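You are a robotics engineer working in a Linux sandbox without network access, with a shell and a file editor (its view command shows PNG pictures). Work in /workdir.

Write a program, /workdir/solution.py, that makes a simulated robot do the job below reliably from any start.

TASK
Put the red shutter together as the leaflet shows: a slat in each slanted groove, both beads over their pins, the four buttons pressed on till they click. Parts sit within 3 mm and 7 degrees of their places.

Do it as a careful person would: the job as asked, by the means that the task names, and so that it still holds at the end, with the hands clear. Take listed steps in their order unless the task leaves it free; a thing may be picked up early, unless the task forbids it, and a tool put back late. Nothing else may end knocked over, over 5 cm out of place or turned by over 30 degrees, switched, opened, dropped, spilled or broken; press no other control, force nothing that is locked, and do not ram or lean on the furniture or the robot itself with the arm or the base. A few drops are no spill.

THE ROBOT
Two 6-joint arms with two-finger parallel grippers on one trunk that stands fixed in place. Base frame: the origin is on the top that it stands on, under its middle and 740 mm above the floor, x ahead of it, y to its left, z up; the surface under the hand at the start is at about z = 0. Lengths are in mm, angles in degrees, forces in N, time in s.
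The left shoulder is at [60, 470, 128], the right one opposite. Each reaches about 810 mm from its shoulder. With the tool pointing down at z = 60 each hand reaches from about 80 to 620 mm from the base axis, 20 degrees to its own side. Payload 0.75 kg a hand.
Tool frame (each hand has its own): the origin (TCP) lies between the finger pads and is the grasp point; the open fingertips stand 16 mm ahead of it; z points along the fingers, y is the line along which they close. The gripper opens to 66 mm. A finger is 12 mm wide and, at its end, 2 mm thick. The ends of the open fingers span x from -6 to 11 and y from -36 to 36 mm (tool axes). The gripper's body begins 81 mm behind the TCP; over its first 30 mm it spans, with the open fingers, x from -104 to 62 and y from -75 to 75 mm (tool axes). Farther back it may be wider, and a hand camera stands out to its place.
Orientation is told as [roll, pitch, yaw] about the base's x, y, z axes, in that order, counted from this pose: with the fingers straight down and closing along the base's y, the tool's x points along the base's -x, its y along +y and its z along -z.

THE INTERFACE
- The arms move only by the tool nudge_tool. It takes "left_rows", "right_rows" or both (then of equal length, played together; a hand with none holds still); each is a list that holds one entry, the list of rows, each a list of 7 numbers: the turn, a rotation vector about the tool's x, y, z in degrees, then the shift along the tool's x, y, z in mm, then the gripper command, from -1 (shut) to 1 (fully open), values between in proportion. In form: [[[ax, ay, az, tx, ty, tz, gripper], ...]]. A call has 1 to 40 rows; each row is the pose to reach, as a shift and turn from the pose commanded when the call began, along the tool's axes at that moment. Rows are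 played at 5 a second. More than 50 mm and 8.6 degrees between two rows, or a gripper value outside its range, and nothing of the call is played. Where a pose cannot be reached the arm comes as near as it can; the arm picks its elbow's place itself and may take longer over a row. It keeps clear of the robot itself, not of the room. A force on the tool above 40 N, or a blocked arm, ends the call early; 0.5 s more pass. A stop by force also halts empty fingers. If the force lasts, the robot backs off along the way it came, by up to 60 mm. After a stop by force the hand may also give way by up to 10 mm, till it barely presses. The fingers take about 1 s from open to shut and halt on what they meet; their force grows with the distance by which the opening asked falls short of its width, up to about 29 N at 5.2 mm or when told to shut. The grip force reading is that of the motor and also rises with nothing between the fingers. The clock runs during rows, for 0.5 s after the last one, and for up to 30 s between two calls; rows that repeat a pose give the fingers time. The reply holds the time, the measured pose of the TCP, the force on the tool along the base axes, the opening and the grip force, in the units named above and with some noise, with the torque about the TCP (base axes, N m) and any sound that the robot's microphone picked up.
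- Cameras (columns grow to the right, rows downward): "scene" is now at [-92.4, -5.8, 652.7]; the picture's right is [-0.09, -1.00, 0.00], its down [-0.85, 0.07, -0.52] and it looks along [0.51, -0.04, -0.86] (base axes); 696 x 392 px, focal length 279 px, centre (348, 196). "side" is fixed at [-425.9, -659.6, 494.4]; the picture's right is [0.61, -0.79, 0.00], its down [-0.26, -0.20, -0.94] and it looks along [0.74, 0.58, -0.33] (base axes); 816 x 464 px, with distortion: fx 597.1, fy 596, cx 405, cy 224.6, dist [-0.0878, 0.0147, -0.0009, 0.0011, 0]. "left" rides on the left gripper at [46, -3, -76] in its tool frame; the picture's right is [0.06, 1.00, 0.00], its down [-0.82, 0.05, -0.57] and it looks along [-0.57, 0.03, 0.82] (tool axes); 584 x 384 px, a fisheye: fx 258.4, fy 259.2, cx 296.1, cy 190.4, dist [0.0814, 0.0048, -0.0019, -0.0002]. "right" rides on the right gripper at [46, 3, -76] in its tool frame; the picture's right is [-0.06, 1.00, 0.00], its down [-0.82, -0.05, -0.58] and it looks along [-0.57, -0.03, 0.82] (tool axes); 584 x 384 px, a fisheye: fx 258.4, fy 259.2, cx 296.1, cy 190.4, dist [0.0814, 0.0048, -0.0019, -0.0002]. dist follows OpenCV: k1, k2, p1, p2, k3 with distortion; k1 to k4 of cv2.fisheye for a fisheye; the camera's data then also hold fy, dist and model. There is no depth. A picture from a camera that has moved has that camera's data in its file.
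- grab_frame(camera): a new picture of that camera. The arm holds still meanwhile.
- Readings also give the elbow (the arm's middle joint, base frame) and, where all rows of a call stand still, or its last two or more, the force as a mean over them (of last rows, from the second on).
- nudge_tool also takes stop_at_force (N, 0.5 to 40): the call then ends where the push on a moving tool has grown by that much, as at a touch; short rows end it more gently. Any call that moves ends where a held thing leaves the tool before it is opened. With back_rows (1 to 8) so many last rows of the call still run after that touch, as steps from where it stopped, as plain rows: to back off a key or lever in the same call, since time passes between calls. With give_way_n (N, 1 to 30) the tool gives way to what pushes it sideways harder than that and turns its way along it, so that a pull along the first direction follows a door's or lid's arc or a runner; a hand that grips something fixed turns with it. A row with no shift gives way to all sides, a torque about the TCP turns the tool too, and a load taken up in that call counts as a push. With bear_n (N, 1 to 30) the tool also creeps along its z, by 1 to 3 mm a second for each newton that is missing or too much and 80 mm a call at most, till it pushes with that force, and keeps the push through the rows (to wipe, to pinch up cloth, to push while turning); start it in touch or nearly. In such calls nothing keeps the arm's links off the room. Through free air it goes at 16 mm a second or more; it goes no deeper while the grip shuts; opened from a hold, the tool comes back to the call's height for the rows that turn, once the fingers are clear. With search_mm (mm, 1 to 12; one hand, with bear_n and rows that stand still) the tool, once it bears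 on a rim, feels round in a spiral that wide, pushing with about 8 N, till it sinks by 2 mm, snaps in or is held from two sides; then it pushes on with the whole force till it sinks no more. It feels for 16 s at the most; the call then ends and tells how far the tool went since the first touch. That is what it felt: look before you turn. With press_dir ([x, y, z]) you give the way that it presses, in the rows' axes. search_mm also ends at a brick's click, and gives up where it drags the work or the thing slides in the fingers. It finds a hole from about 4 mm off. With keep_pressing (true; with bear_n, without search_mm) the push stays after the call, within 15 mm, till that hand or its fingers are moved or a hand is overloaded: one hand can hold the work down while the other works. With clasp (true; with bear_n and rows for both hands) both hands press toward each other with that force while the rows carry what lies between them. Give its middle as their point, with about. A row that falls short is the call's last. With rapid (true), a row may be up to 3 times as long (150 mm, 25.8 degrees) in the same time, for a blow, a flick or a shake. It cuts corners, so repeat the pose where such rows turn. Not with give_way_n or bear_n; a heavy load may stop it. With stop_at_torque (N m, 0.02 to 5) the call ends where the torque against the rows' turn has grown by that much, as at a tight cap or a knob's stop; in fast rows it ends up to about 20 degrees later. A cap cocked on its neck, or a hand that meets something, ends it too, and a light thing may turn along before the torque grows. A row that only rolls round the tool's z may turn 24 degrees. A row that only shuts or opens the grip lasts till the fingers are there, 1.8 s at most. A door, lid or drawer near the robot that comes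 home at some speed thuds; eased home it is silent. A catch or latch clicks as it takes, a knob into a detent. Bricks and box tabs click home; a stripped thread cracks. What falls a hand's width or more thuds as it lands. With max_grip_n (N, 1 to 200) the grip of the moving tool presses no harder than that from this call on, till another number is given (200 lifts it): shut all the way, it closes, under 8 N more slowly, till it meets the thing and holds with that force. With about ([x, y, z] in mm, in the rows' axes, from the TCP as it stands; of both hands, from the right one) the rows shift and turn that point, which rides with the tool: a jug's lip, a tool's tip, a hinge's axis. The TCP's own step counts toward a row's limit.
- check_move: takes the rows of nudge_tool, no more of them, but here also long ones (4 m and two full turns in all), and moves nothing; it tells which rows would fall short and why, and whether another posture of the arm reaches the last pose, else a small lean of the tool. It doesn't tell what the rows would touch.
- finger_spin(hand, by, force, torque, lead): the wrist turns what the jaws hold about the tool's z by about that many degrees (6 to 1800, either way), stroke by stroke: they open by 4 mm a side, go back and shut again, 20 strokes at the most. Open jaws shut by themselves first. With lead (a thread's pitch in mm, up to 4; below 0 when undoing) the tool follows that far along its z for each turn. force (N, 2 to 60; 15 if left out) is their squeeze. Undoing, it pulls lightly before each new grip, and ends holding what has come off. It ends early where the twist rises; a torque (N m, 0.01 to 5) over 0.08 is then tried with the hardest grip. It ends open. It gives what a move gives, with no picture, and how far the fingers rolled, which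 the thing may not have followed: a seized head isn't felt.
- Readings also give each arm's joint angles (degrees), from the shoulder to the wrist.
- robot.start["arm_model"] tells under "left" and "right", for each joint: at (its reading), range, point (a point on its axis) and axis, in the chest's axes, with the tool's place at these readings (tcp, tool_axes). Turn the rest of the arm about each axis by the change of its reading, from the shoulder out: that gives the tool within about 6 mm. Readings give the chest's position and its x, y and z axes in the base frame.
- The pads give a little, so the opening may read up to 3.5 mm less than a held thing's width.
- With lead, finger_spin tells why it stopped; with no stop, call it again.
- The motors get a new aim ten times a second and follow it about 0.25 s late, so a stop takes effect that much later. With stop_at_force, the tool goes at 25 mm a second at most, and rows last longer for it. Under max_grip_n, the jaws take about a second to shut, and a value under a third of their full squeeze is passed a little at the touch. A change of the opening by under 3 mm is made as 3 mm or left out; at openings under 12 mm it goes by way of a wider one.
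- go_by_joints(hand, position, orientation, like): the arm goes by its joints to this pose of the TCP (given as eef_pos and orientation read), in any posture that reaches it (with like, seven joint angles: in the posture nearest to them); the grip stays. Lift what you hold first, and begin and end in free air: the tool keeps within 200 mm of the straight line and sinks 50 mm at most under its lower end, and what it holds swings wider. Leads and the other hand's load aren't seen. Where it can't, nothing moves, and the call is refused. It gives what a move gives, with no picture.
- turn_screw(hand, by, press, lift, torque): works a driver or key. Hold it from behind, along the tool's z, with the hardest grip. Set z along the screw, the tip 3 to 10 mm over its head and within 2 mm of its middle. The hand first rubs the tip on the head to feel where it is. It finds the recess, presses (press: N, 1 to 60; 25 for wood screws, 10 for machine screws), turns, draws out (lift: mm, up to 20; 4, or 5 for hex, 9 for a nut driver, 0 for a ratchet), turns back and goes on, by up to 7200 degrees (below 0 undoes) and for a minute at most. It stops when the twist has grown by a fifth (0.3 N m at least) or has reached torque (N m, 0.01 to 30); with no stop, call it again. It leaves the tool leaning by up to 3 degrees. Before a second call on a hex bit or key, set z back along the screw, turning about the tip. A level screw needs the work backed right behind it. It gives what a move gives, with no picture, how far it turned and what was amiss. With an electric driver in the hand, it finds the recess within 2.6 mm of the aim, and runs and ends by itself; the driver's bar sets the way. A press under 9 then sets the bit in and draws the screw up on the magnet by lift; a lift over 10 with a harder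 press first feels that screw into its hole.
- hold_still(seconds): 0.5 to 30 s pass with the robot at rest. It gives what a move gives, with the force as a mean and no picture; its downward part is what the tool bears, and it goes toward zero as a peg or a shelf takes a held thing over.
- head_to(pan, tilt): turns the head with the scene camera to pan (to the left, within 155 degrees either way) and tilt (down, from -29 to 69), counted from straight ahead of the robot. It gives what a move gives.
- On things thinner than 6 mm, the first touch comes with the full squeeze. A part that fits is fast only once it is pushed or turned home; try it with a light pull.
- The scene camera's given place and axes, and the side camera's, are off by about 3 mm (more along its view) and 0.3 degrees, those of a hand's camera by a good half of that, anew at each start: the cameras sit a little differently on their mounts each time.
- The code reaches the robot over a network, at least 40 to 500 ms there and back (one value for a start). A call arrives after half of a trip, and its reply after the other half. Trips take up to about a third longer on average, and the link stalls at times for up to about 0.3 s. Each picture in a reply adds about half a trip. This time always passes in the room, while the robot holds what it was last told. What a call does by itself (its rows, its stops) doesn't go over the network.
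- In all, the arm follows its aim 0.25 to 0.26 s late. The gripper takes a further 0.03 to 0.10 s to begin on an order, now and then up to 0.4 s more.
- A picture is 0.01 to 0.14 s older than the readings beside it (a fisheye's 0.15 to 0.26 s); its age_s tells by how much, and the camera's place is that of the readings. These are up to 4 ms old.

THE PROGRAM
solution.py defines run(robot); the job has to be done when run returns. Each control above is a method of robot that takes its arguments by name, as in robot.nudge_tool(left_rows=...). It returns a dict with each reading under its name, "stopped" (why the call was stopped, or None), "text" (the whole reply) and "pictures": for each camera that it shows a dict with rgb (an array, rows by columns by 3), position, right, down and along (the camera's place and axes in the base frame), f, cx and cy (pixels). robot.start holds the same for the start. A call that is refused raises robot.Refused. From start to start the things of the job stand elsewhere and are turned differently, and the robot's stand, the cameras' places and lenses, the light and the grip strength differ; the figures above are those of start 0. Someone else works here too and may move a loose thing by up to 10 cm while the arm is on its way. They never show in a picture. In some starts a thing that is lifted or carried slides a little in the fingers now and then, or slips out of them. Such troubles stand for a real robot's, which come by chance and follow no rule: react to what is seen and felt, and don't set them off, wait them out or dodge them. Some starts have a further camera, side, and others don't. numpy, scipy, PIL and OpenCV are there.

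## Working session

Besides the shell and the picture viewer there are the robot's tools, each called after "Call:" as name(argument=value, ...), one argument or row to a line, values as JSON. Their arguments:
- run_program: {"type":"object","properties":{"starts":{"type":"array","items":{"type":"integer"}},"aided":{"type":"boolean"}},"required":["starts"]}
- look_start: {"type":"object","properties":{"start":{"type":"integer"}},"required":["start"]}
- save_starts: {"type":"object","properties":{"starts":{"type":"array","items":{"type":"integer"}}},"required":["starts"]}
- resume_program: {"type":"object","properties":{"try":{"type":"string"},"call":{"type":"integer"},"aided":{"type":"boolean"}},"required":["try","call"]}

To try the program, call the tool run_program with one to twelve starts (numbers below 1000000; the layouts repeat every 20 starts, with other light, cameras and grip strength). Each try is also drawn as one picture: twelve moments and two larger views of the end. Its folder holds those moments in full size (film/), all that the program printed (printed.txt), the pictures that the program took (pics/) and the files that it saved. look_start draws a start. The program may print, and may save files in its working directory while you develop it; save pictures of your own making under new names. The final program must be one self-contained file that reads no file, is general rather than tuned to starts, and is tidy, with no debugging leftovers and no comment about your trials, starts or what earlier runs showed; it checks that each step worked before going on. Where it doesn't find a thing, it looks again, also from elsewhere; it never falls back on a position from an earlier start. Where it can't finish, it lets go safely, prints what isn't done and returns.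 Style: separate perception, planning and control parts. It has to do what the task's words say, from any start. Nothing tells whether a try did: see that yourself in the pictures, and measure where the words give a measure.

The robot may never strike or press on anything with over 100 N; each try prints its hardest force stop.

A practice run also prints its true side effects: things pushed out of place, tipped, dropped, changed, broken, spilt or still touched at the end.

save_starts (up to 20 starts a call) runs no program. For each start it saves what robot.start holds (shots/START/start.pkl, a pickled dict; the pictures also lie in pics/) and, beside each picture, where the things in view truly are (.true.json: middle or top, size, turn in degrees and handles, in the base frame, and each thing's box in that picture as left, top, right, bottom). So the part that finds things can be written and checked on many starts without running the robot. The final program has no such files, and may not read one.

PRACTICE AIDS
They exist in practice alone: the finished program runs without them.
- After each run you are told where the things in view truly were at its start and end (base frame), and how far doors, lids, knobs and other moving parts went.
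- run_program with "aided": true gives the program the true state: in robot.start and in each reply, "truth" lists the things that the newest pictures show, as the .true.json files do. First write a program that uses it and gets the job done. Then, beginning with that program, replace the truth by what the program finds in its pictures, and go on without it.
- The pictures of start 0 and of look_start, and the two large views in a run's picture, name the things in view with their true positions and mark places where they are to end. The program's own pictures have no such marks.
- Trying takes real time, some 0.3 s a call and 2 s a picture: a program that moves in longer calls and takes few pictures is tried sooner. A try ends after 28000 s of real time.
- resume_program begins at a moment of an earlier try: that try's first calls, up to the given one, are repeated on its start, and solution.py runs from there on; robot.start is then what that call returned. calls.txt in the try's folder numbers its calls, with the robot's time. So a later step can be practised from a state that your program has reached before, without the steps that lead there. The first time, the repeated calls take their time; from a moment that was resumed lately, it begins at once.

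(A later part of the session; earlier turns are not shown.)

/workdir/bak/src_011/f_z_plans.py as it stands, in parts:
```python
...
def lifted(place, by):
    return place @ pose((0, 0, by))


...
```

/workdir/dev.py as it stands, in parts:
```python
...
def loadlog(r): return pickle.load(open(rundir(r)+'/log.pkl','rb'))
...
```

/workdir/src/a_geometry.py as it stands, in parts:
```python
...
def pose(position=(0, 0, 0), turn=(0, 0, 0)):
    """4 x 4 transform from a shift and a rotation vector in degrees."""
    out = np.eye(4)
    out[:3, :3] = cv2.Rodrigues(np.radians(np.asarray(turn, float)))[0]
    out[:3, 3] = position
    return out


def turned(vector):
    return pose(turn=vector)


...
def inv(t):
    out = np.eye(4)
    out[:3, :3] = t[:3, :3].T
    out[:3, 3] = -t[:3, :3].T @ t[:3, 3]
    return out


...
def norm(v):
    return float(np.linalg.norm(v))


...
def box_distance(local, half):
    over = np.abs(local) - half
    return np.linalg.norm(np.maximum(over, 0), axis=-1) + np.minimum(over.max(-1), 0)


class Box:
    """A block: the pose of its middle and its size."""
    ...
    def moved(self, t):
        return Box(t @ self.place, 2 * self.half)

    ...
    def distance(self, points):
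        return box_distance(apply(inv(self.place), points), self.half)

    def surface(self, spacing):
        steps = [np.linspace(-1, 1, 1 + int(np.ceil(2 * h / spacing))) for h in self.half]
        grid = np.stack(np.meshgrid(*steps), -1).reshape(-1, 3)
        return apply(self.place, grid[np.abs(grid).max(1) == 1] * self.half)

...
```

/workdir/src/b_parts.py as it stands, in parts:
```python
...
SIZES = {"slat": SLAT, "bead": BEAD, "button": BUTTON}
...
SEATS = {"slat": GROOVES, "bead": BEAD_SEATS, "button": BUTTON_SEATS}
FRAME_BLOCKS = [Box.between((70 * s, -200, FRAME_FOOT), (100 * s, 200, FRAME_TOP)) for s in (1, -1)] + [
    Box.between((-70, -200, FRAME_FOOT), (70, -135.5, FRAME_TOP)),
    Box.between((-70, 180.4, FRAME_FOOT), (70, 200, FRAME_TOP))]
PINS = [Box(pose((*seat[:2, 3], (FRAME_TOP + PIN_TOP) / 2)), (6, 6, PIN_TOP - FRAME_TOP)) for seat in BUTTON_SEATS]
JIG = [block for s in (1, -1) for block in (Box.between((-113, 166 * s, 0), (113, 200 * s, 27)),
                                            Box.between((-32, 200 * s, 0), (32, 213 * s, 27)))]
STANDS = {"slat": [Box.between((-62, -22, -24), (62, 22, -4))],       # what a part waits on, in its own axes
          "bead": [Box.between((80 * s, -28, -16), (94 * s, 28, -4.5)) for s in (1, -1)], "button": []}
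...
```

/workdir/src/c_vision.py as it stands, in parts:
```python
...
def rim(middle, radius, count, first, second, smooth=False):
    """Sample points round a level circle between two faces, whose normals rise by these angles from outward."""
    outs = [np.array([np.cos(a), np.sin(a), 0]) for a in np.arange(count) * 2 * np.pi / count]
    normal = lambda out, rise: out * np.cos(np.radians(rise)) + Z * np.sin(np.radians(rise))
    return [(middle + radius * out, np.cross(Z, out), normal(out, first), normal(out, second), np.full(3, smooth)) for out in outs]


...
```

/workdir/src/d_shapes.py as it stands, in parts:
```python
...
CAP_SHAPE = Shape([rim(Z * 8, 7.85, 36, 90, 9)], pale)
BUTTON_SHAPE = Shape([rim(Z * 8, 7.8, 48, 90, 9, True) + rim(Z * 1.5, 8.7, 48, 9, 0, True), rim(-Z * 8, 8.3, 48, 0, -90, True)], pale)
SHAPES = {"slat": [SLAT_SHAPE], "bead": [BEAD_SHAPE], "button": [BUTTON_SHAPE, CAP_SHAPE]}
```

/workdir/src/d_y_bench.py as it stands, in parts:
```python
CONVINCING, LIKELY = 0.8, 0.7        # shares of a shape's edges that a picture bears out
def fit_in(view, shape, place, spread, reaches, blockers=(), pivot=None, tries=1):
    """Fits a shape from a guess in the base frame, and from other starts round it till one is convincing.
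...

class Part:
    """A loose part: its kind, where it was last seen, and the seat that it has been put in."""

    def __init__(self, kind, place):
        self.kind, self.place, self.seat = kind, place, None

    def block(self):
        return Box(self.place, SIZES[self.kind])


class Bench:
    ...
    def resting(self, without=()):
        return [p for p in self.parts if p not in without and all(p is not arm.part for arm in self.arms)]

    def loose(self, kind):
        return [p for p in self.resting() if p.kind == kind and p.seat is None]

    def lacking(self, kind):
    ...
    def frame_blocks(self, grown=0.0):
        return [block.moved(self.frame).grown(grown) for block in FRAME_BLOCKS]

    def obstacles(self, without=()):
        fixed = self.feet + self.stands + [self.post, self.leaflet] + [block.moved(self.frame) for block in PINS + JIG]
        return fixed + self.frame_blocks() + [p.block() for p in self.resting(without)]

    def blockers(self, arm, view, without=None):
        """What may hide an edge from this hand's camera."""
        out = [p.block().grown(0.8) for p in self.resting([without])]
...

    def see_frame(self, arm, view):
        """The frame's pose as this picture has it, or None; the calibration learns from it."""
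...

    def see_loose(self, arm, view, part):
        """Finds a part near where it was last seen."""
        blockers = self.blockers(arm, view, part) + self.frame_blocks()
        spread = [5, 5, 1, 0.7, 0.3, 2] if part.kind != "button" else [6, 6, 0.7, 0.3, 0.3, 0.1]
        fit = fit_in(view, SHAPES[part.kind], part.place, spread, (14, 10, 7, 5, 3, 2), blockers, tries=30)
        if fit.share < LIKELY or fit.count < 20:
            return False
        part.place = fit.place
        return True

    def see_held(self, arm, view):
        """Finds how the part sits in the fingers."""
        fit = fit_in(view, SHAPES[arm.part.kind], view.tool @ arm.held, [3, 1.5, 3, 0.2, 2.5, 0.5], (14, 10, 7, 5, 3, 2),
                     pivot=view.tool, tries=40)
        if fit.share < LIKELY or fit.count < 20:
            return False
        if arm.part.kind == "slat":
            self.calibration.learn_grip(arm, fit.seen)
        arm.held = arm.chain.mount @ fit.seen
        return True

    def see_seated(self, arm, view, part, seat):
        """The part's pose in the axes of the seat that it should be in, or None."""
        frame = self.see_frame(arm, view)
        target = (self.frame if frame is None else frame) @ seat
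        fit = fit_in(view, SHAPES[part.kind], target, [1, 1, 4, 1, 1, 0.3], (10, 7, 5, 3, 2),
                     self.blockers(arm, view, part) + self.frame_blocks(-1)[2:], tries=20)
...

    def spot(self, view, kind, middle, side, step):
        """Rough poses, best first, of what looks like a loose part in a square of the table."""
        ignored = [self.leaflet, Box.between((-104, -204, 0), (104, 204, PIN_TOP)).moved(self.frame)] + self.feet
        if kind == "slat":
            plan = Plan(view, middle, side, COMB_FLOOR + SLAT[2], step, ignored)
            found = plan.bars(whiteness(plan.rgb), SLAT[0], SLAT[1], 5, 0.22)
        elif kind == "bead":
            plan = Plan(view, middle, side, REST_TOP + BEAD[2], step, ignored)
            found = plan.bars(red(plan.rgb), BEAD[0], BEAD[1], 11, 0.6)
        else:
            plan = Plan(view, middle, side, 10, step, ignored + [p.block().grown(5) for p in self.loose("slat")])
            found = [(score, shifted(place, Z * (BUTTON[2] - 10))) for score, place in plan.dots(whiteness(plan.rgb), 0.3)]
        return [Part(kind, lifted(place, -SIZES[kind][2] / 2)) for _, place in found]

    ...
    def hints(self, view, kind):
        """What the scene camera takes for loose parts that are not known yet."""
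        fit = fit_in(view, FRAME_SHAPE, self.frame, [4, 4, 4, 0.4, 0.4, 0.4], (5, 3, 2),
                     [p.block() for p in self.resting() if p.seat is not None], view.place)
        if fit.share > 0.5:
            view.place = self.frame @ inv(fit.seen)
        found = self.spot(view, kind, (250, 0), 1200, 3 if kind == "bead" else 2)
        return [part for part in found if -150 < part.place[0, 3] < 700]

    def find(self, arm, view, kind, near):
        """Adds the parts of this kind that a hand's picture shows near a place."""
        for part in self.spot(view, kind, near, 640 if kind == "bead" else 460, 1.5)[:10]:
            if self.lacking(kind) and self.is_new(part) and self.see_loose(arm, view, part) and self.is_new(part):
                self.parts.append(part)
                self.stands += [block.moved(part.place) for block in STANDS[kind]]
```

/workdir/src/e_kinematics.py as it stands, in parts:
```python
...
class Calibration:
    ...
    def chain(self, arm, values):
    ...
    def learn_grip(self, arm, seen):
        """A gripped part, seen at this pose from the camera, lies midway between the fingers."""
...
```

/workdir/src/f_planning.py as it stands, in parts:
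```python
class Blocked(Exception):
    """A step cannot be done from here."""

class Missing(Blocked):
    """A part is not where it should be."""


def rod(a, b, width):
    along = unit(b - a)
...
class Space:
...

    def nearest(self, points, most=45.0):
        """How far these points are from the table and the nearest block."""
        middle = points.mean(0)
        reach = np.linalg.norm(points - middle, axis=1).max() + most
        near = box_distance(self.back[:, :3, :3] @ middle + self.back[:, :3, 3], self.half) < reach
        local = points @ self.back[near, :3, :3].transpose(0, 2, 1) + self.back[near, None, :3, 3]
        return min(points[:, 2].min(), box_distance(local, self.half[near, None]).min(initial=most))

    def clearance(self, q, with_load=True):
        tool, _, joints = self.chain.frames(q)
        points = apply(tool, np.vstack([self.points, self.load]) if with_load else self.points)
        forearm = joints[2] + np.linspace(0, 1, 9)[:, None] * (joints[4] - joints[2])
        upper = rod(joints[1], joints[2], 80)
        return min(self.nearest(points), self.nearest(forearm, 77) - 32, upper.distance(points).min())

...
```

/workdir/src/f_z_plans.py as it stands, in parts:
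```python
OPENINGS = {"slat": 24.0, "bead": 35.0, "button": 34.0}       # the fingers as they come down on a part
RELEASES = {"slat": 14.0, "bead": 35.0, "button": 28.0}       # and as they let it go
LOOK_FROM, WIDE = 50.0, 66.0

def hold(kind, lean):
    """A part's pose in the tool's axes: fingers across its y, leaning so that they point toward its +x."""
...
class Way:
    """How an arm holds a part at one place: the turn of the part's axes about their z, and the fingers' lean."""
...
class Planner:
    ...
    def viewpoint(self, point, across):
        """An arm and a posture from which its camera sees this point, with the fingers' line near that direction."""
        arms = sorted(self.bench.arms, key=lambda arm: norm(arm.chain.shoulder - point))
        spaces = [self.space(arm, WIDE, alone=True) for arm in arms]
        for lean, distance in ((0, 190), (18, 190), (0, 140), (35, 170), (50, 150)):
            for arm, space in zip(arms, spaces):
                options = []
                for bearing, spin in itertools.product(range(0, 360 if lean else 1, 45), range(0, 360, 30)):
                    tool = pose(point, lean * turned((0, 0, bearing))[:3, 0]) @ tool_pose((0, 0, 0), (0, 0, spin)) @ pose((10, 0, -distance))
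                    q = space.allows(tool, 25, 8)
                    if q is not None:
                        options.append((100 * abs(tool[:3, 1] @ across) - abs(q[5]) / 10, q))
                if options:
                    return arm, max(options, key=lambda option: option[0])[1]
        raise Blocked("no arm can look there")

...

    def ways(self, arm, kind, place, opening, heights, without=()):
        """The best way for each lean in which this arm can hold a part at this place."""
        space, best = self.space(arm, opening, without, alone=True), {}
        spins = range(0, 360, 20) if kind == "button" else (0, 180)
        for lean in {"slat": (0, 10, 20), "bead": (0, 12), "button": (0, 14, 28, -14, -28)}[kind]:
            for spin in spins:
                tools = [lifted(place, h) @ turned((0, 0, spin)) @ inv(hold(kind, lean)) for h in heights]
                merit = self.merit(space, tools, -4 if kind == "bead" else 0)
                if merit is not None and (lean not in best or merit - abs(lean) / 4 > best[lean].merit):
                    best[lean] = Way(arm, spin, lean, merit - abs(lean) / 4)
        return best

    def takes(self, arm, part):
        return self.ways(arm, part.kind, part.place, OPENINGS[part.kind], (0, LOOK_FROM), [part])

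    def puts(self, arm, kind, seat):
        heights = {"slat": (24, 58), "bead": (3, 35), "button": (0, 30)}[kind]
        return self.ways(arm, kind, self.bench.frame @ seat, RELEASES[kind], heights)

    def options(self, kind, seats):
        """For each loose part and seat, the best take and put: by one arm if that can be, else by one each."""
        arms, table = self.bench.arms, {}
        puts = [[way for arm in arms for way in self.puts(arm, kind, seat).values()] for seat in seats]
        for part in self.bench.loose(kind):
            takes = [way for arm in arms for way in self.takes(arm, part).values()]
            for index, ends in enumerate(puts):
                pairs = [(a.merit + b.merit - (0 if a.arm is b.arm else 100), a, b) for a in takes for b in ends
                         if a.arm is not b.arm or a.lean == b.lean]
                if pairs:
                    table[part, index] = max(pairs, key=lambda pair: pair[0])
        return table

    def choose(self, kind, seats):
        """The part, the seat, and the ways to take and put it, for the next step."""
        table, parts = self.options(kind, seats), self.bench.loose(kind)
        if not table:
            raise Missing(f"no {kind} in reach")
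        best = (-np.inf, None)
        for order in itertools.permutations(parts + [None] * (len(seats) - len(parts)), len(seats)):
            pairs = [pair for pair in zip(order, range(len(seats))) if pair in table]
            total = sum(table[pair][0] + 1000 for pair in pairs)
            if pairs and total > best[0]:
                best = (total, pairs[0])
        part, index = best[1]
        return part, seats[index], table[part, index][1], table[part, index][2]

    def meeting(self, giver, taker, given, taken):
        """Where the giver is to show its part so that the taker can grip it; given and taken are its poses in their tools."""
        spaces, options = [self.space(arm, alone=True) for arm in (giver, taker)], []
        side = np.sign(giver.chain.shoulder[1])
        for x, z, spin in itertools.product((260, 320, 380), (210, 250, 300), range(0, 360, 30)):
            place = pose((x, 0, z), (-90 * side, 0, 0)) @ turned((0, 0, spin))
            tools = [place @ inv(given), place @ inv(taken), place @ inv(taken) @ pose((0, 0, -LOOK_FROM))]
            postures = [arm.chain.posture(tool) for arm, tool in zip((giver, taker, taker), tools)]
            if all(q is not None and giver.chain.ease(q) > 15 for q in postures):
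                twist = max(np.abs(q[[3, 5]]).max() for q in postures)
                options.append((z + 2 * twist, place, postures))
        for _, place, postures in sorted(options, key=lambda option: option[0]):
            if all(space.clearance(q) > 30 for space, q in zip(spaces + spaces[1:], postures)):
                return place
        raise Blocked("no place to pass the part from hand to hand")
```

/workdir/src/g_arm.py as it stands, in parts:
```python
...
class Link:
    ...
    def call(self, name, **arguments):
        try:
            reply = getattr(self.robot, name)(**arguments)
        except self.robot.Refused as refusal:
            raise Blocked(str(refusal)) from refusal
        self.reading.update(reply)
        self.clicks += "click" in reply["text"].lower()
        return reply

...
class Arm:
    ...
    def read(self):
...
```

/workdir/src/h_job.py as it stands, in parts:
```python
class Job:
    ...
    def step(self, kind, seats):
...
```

```bash
cd /workdir; grep -n -i "heard" runs/014_start*/printed.txt | cut -c1-200; head -5 runs/014_start7/calls.txt; sed -n 120,137p runs/014_start7/calls.txt | cut -c1-250; python3 -c "
from dev import *
L=loadlog('014_start7')
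for l in L:
    if l[0]=='call' and 124<=l[1]<=136 and l[2]!='grab_frame': print(l[1],{k:v for k,v in l[4].items() if 'right' in k and ('pos' in k or 'force' in k or 'width' in k) or k not in ('clock',) and not k.startswith(('left','right','chest','head'))})
"; cat runs/014_start2/printed.txt | tail -60
```

```text
runs/014_start2/printed.txt:44:  [145] nudge_tool None heard: snap
runs/014_start7/printed.txt:65:  [153] nudge_tool None heard: snap | stops so far: 1, the hardest at 40 N
1 1.3 s head_to
2 2.3 s go_by_joints
3 5.1 s nudge_tool
4 6.1 s go_by_joints
5 8.5 s nudge_tool
120 352.0 s nudge_tool
121 358.3 s nudge_tool
122 358.6 s grab_frame
123 361.3 s nudge_tool
124 363.0 s nudge_tool
125 364.8 s nudge_tool
126 366.6 s nudge_tool
127 369.0 s nudge_tool
128 370.1 s nudge_tool
129 371.3 s nudge_tool
130 372.5 s nudge_tool
131 373.6 s nudge_tool
132 374.8 s nudge_tool
133 376.0 s nudge_tool
134 377.3 s nudge_tool
135 378.5 s nudge_tool
136 378.7 s grab_frame
137 381.1 s nudge_tool
124 {'stopped': None, 'right_eef_pos': [426.7, -161.0, 96.6], 'right_wrist_force': [6.3, 4.6, 2.0], 'right_width': 16.7, 'right_grasp_force': 31.9}
125 {'stopped': None, 'right_eef_pos': [427.2, -160.2, 96.7], 'right_wrist_force': [4.9, 3.9, 0.0], 'right_width': 16.7, 'right_grasp_force': 31.1}
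126 {'stopped': None, 'right_eef_pos': [426.6, -161.2, 96.7], 'right_wrist_force': [-7.3, -7.3, -2.2], 'right_width': 16.7, 'right_grasp_force': 30.7}
127 {'stopped': None, 'right_eef_pos': [426.5, -160.6, 85.4], 'right_wrist_force': [1.5, 1.1, 3.8], 'right_width': 16.7, 'right_grasp_force': 30.9}
128 {'stopped': None, 'right_eef_pos': [426.2, -161.0, 83.2], 'right_wrist_force': [2.7, 1.9, 5.6], 'right_width': 16.7, 'right_grasp_force': 31.2}
129 {'stopped': None, 'right_eef_pos': [426.2, -161.0, 82.0], 'right_wrist_force': [5.7, 5.3, 14.3], 'right_width': 16.7, 'right_grasp_force': 30.9}
130 {'stopped': None, 'right_eef_pos': [425.3, -161.9, 77.5], 'right_wrist_force': [5.5, 4.2, 13.7], 'right_width': 16.0, 'right_grasp_force': 30.8}
131 {'stopped': None, 'right_eef_pos': [425.2, -162.0, 77.1], 'right_wrist_force': [4.6, 4.1, 22.8], 'right_width': 15.6, 'right_grasp_force': 30.9}
132 {'stopped': None, 'right_eef_pos': [425.2, -162.0, 77.1], 'right_wrist_force': [4.3, 2.9, 27.0], 'right_width': 15.6, 'right_grasp_force': 30.6}
133 {'stopped': None, 'right_eef_pos': [425.2, -162.0, 77.1], 'right_wrist_force': [5.8, 5.9, 32.4], 'right_width': 15.6, 'right_grasp_force': 31.0}
134 {'stopped': 'stopped in row 2 (right hand): the force on the tool passed its limit at 40 N (the readings are from after the stop); the commanded pose is now the measured one', 'right_eef_pos': [425.3, -161.9, 77.4], 'right_wrist_force': [3.8, 3.2, 4.3], 'right_width': 15.6, 'right_grasp_force': 31.2, 'stops so far': '1, the hardest at 40 N', 'stopped in row 2 (right hand)': 'the force on the tool passed its limit at 40 N (the readings are from after the stop); the commanded pose is now the measured one'}
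135 {'stopped': None, 'right_eef_pos': [425.4, -161.9, 77.4], 'right_wrist_force': [3.4, 2.7, 1.9], 'right_mean force': [3.18, 2.54, 2.81], 'right_width': 15.6, 'right_grasp_force': 30.9, 'stops so far': '1, the hardest at 40 N'}
look button [150. 212.   8.] 2
look button [428. 318.   8.] 2
bead [174.23 -22.88  15.9 ] -> [86.5  0.  55.5] left 0 left 0
   above [-0.09 -0.03 24.21] [ 0.07  0.01 -0.06] [-0.56  1.28 -2.31 -0.    0.2  -0.97]
   read [-0.85 -0.88 11.71] [-0.23  0.3  -0.01] [-0.2, 0.0, 2.3]
   seen [-1.14 -1.21 12.16] [-0.23  0.16 -0.2 ] [11.8  12.52]
   low [ 0.02 -0.37  2.24] [-0.31  0.22  0.1 ] [-3.9, 5.1, 5.1]
   seated (array([0.9 , 0.7 , 2.05]), array([ 0.76,  0.33, -0.03]))
bead [126.02 -31.24  15.8 ] -> [-86.5   0.   55.5] right 0 right 0
   above [ 0.26 -0.34 24.6 ] [0.16 0.06 0.06] [ 0.36 -1.6  -0.74  0.01  0.24  0.56]
   read [ 1.27 -0.1  21.47] [-0.35 -0.6  -0.28] [-1.0, -1.9, 17.8]
   seen [ 1.39  0.34 20.12] [-0.37  0.37 -0.04] [19.27 20.97]
   above [ 0.01  0.38 25.89] [-0.09  0.09  0.08] [ 0.45 -1.19  0.53  0.01  1.24  0.29]
   read [ 0.01 -0.35 19.53] [-0.25 -0.4   0.23] [-0.3, -2.0, 15.6]
   seen [ 0.26  0.01 19.12] [-0.26  0.04  0.4 ] [19.02 19.21]
   above [ 0.17  0.01 24.93] [-0.09  0.    0.04] [ 0.22 -0.77 -2.1   0.02 -0.13  0.05]
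   read [ 1.96 -1.17 21.54] [-0.43 -0.57  0.01] [-0.3, -0.1, 18.3]
   seen [ 1.82 -1.13 19.88] [-0.43  0.4   0.04] [18.97 20.8 ]
   above [ 0.7  -0.29 25.13] [ 0.11  0.06 -0.05] [ 0.5  -0.73 -0.49  0.02  0.89  0.02]
   read [ 1.38 -1.09 21.16] [-0.23 -0.41 -0.08] [-0.2, -1.6, 17.0]
   seen [ 1.4  -1.07 19.98] [-0.23  0.24 -0.07] [19.45 20.52]
   above [-0.3   0.43 25.51] [0.08 0.06 0.16] [ 0.51 -0.75  0.63  0.02  1.61  0.02]
   read [-0.59 -1.5  15.96] [-0.44 -0.09  0.  ] [3.1, 1.2, 2.9]
   seen [-0.58 -1.43 14.82] [-0.45  0.5   0.05] [13.68 15.96]
   low [-0.71 -1.78  3.21] [-0.21  0.2  -0.02] [0.6, 0.6, 3.2]
   seated (array([1.09, 0.46, 1.64]), array([ 0.76,  0.28, -0.07]))
button [  23.06 -166.64    7.96] -> [ -86.5 -130.    68. ] right 0 right 0
   above [-0.5  -0.13 15.58] [-0.14 -0.08  0.01] [0.93 0.   0.59 0.   0.   0.  ]
   press 4 [-0.05 -0.61  3.95] [-0.08 -0.19 -0.06] [1.7, 2.9, 4.2]
   press 8 [-1.04 -0.44  1.5 ] [-0.07  0.21  0.14] [2.2, 4.1, 4.6]
   press 12 [-1.24 -0.69  1.  ] [-0.07  0.21  0.14] [3.0, 5.6, 13.5]
  [145] nudge_tool None heard: snap
   press 16 [-1.05 -0.84 -0.31] [-0.18  0.21  0.23] [3.4, 5.9, 15.1]
   press 20 [-2.24 -0.91 -4.78] [-0.25  0.62  0.13] [4.2, 4.5, 20.7]
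   press 25 [-2.31 -0.97 -4.77] [-0.26  0.52  0.12] [3.8, 6.4, 34.4]
  [148] nudge_tool stopped in row 2 (right hand): the force on the tool passed its limit at 41 N (the readings are from after the stop); the commanded pose is now the measured one stops so far: 1, the hardest at 41 N | stopped in row 2 (right hand): the force on the tool passed its limit at 41 N (the readings are from after the stop); the commanded pose is now the measured one
   press 30 [-2.19 -0.55 -4.96] [-0.17  0.51  0.22] [-0.4, -0.5, 2.5]
  [149] nudge_tool None stops so far: 1, the hardest at 41 N
   seen [-2.14 -0.64 -4.86] [-0.17  0.51  0.22] [0.93 0.   0.59 0.   0.   0.  ]
  [151] nudge_tool None stops so far: 1, the hardest at 41 N
  [152] nudge_tool None stops so far: 1, the hardest at 41 N
  [153] nudge_tool None stops so far: 1, the hardest at 41 N
   seated (array([-0.85, -0.25, -2.61]), array([-0.02, -0.1 , -0.  ]))
button [131.45 293.47   9.74] -> [-86.5 130.   68. ] left 0 left 0
  [155] go_by_joints None stops so far: 1, the hardest at 41 N
  [156] nudge_tool None stops so far: 1, the hardest at 41 N
  [157] nudge_tool None stops so far: 1, the hardest at 41 N
Traceback (most recent call last):
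  File "solution.py", line 1479, in run
    try: go(robot)
         ~~^^^^^^^
  File "solution.py", line 1487, in go
    seat=J.step(kind,seats); seats=[s for s in seats if s is not seat]
  File "solution.py", line 1440, in step
    self.take(part, take)
    ~~~~~~~~~^^^^^^^^^^^^
  File "solution.py", line 1318, in take
    raise Missing(f"the {part.kind} is not where it was")
<run_path>.Missing: the button is not where it was
```

```bash
cd /workdir; cp -r src bak/src_014; timeout 550 python3 t9.py
```

```text
0 r0(26) r0(31) r0(31) r0(31) l0R0(31) l20(23) l10(27) l0(27) l0(30) | l0(30) r0(31) | r0(32) l0(30) r0(32) l0(32) | 12
1 r0(26) r0(31) r0(31) r0(31) l0R0(30) l0R0(30) l0R0(30) l0R0(30) l20(24) | r0(30) l0(31) | r0(32) l14(25) r0(30) l0(32) | 9
2 r0(26) r0(31) r0(31) r0(30) l0R0(31) l0R0(31) l20(24) l10(26) l0(28) | l0(31) r0(31) | r0(32) l0(32) r0(32) l0(32) | 9
3 r0(26) r0(31) r0(30) r0(30) l0R0(31) l0R0(30) l0R0(30) l0R0(30) l20(24) | r0(30) l0(31) | r0(32) l14(28) r-14(28) l0(32) | 10
4 r0(26) r0(32) r0(32) r0(31) l0R0(31) l0R0(31) l0R0(31) l0R0(31) l20(24) | r0(30) l0(31) | r0(32) l14(27) r0(32) l0(32) | 11
5 r0(26) r0(31) r0(31) r0(31) l0R0(31) l0R0(31) l0R0(31) l20(20) l10(24) | r0(30) l0(31) | r0(25) l0(32) r0(31) !!no button in reach | 12
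6 r0(26) r0(32) r0(32) r0(31) l0R0(31) l0R0(31) l0R0(31) l0R0(31) l20(24) | r0(30) l0(31) | r0(32) l-14(24) r0(32) l0(32) | 10
7 r0(26) r0(31) r0(30) r0(30) l0R0(31) l0R0(31) l20(24) l10(26) l0(28) | r0(30) r0(31) | r0(32) l0(32) r0(32) l-14(19) | 9
8 r0(26) r0(31) r0(31) r0(31) l0R0(31) l20(23) l10(27) l0(27) l0(30) | l0(30) l0(31) | r0(32) l0(32) l28(20) l0(32) | 8
9 r0(26) r0(31) r0(31) r0(31) l0R0(31) l0R0(31) l20(24) l10(26) l0(28) | l0(31) r0(23) | r0(32) l0(32) r0(32) l0(32) | 10
10 r0(26) r0(31) r0(31) r0(31) l0R0(31) l0R0(31) l20(24) l10(26) l0(28) | r0(30) r0(31) | r0(32) l0(32) r0(32) l0(32) | 9
11 r0(26) r0(31) r0(31) r0(31) l0R0(31) l0R0(30) l0R0(30) l0R0(30) l20(24) | r0(30) l0(28) | r0(32) l14(27) r0(32) l0(32) | 9
12 r0(26) r0(31) r0(31) r0(31) l0R0(30) l0R0(30) l0R0(30) l0R0(30) l20(24) | r0(30) l0(31) | r0(32) l14(28) r0(32) l0(32) | 9
13 r0(26) r0(31) r0(31) r0(31) l0R0(31) l0R0(31) l20(11) l20(25) l10(28) | r0(30) r0(31) | r0(32) l0(28) r-14(26) l0(32) | 8
14 r0(26) r0(31) r0(31) r0(31) l0R0(31) l20(24) l10(27) l0(27) l0(30) | l0(30) r0(31) | r0(31) l0(32) r0(32) l0(32) | 8
15 r0(26) r0(32) r0(32) r0(31) l0R0(31) l0R0(31) l0R0(31) l0R0(30) l20(23) | r0(30) l0(31) | r0(32) l14(27) r0(32) l0(32) | 8
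16 r0(26) r0(31) r0(31) r0(30) l0R0(31) l20(24) l10(27) l0(27) l0(30) | l0(30) l0(31) | r0(32) l0(32) r0(32) l0(32) | 8
17 r0(26) r0(31) r0(30) r0(30) l0R0(31) l0R0(31) l0R0(31) l0R0(31) l20(23) | r0(30) l0(31) | r0(32) l14(26) r0(32) l0(32) | 9
18 r0(26) r0(32) r0(32) r0(31) l0R0(31) l0R0(31) l0R0(31) l0R0(31) l20(24) | r0(30) l0(31) | r0(32) l14(27) r0(32) l0(32) | 11
19 r0(26) r0(31) r0(31) r0(31) l0R0(30) l20(24) l10(27) l0(27) l0(30) | l0(30) r0(31) | r0(32) l0(32) r0(32) l0(32) | 10
```

```bash
cd /workdir; python3 - <<'EOF'
import re
p='src/d_y_bench.py'; s=open(p).read()
s=s.replace('''class Part:
    """A loose part: its kind, where it was last seen, and the seat that it has been put in."""

    def __init__(self, kind, place):
        self.kind, self.place, self.seat = kind, place, None
''','''def fit_part(view, shapes, place, spread, blockers=(), pivot=None, tries=30):
    """The best fit of one of a part's shapes, or None if the picture bears none out."""
    fits = [fit_in(view, shape, place, spread, (14, 10, 7, 5, 3, 2), blockers, pivot, tries) for shape in shapes]
    return max((fit for fit in fits if fit.share > LIKELY and fit.count >= 15), key=lambda fit: fit.share, default=None)


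class Part:
    """A part: its kind, where it was last seen, the seat that it is meant for, and whether it is in."""

    def __init__(self, kind, place):
        self.kind, self.place, self.seat, self.seated = kind, place, None, False
''')
s=s.replace('''        return [p for p in self.resting() if p.kind == kind and p.seat is None]
''','''        return [p for p in self.resting() if p.kind == kind and not p.seated]

    def free_seats(self, kind):
        return [seat for seat in SEATS[kind] if not any(p.seated and p.seat is seat for p in self.parts)]

    def forget(self, part, near):
        """Gives up what is known of a part, and of loose ones like it that may have been moved with it."""
        close = lambda place: norm(place[:2, 3] - near[:2]) < 150
        self.parts = [p for p in self.parts if p is not part and not (p in self.loose(part.kind) and close(p.place))]
        self.stands = [(kind, block) for kind, block in self.stands if kind != part.kind or not close(block.place)]
''')
s=s.replace('''        fixed = self.feet + self.stands + [self.post, self.leaflet] + [block.moved(self.frame) for block in PINS + JIG]
        return fixed + self.frame_blocks() + [p.block() for p in self.resting(without)]''','''        fixed = self.feet + [self.post, self.leaflet] + [block.moved(self.frame) for block in PINS + JIG + FRAME_BLOCKS]
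        return fixed + [block for _, block in self.stands] + [p.block() for p in self.resting(without)]''')
a=s.index('    def see_loose'); b=s.index('    def spot(')
s=s[:a]+'''    def see_loose(self, arm, view, part):
        """Finds a part near where it was last seen."""
        spread = [6, 6, 0.1, 0.1, 0.1, 0.1] if part.kind == "button" else [5, 5, 0.4, 0.5, 0.2, 2]
        fit = fit_part(view, SHAPES[part.kind], part.place, spread, self.blockers(arm, view, part) + self.frame_blocks())
        if fit:
            part.place = fit.place
        return bool(fit)

    def see_held(self, arm, view):
        """Finds how the part sits in the fingers."""
        spread = [2, 1, 2.5, 0.1, 1.5, 0.1] if arm.part.kind == "button" else [3, 1.5, 3, 0.2, 2.5, 0.5]
        fit = fit_part(view, SHAPES[arm.part.kind][:1], view.tool @ arm.held, spread, pivot=view.tool, tries=40)
        if fit:
            if arm.part.kind == "slat":
                self.calibration.learn_grip(arm, fit.seen)
            arm.held = arm.chain.mount @ fit.seen
        return bool(fit)

    def see_seated(self, arm, view, part):
        """The part's pose in the axes of the seat that it should be in, or None."""
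        frame = self.see_frame(arm, view)
        target = (self.frame if frame is None else frame) @ part.seat
        fit = fit_part(view, SHAPES[part.kind], target, [1, 1, 4, 1, 1, 0.3], self.blockers(arm, view, part) + self.frame_blocks(-1)[2:])
        return fit and inv(target) @ fit.place

'''+s[b:]
s=s.replace("if p.seat is not None], view.place)","if p.seated], view.place)")
s=s.replace("return [part for part in found if -150 < part.place[0, 3] < 700]","return [part for part in found if -150 < part.place[0, 3] < 700 and abs(part.place[1, 3]) < 590]")
s=s.replace("self.stands += [block.moved(part.place) for block in STANDS[kind]]","self.stands += [(kind, block.moved(part.place)) for block in STANDS[kind]]")
open(p,'w').write(s)

p='src/d_shapes.py'; s=open(p).read()
s=s.replace("rim(Z * 8, 7.8, 48, 90, 9, True) + rim(Z * 1.5, 8.7, 48, 9, 0, True), rim(-Z * 8, 8.3, 48, 0, -90, True)","rim(Z * 8, 7.9, 48, 90, 9, True) + rim(Z * 1.5, 8.85, 48, 9, 0, True), rim(-Z * 8, 8.45, 48, 0, -90, True)")
open(p,'w').write(s)

p='src/f_planning.py'; s=open(p).read()
s=s.replace('''class Missing(Blocked):
    """A part is not where it should be."""


''','')
open(p,'w').write(s)

p='src/f_z_plans.py'; s=open(p).read()
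s=s.replace("@ pose((10, 0, -distance))","@ pose((30, 0, -distance))")
a=s.index('    def ways('); b=s.index('    def options(')
s=s[:a]+'''    def ways(self, arm, kind, place, opening, heights, without=()):
        """The best way for each lean in which this arm can hold a part at this place, or for the grip that it has."""
        space, best = self.space(arm, opening, without, alone=True), {}
        grips = {0: arm.held} if arm.part else {lean: hold(kind, lean) for lean in LEANS[kind]}
        for (lean, held), spin in itertools.product(grips.items(), range(0, 360, 20 if kind == "button" else 180)):
            tools = [lifted(place, h) @ turned((0, 0, spin)) @ inv(held) for h in heights]
            merit = self.merit(space, tools, -4 if kind == "bead" else 0)
            if merit is not None and (lean not in best or merit - abs(lean) / 4 > best[lean].merit):
                best[lean] = Way(arm, spin, lean, merit - abs(lean) / 4)
        return sorted(best.values(), key=lambda way: -way.merit)

    def takes(self, arm, part):
        return self.ways(arm, part.kind, part.place, OPENINGS[part.kind], (0, LOOK_FROM), [part])

    def puts(self, arm, kind, seat):
        heights = {"slat": (24, 58), "bead": (3, 35), "button": (0, 30)}[kind]
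        return self.ways(arm, kind, self.bench.frame @ seat, RELEASES[kind], heights)

'''+s[b:]
s=s.replace("self.puts(arm, kind, seat).values()","self.puts(arm, kind, seat)").replace("self.takes(arm, part).values()","self.takes(arm, part)")
s=s.replace('''"""The part, the seat, and the ways to take and put it, for the next step."""''','''"""The part, its seat and the way to take it, for the next step."""''')
s=s.replace("raise Missing(f\"no {kind} in reach\")","raise Blocked(f\"no {kind} is in reach\")")
s=s.replace("return part, seats[index], table[part, index][1], table[part, index][2]","return part, seats[index], table[part, index][1]")
s=s.replace('''LOOK_FROM, WIDE''','''LEANS = {"slat": (0, 10, 20), "bead": (0, 12), "button": (0, 14, 28, -14, -28)}
LOOK_FROM, WIDE''',1)
s=s.replace('''    def meeting(''','''    def free_spot(self, arm, takers=()):
        """A pose on the bare table where the arm can set its part down, and these arms can take it."""
        kind = arm.part.kind
        space, here = self.space(arm, alone=True), arm.place()[:3, 3]
        places = [pose((x, y, SIZES[kind][2] / 2), (0, 0, yaw)) for x in range(60, 461, 40) for y in range(-400, 401, 40)
                  for yaw in ((0,) if kind == "button" else (0, 90))]
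        for place in sorted(places, key=lambda place: norm(place[:3, 3] - here)):
            if space.room(Box(place, SIZES[kind]).surface(12)) > 35:
                ways = self.ways(arm, kind, place, OPENINGS[kind], (0, LOOK_FROM))
                if ways and all(self.takes(taker, Part(kind, place)) for taker in takers):
                    return place @ ways[0].spin
        raise Blocked(f"no room to set the {kind} down")

    def meeting(''')
open(p,'w').write(s)

p='src/f_planning.py'; s=open(p).read()
s=s.replace('''    def nearest(self, points, most=45.0):
        """How far these points are from the table and the nearest block."""''','''    def room(self, points, most=45.0):
        """How far these points are from the nearest block."""''')
s=s.replace("        return min(points[:, 2].min(), box_distance(local, self.half[near, None]).min(initial=most))","        return box_distance(local, self.half[near, None]).min(initial=most)")
s=s.replace("return min(self.nearest(points), self.nearest(forearm, 77) - 32, upper.distance(points).min())","return min(points[:, 2].min(), self.room(points), self.room(forearm, 77) - 32, upper.distance(points).min())")
open(p,'w').write(s)

p='src/g_arm.py'; s=open(p).read()
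s=s.replace('''        self.clicks += "click" in reply["text"].lower()''','''        self.clicks += any(sound in str(reply.get("heard", "")) for sound in ("click", "snap"))''')
open(p,'w').write(s)
EOF
python3 -c "
from dev import *
L=loadlog('014_start7')
for l in L:
    if l[0]=='call' and l[1]==153: print(l[4].keys(), l[4].get('heard'))
"
```

```text
dict_keys(['stopped', 'clock', 'left_eef_pos', 'left_orientation', 'left_wrist_force', 'left_ft_torque', 'left_width', 'left_grasp_force', 'left_joint angles', 'left_elbow', 'right_eef_pos', 'right_orientation', 'right_wrist_force', 'right_ft_torque', 'right_width', 'right_grasp_force', 'right_joint angles', 'right_elbow', "right joints allow a turn about the tool's z of", 'chest position', 'chest axes', 'head pan, tilt', 'heard', 'stops so far']) snap
```

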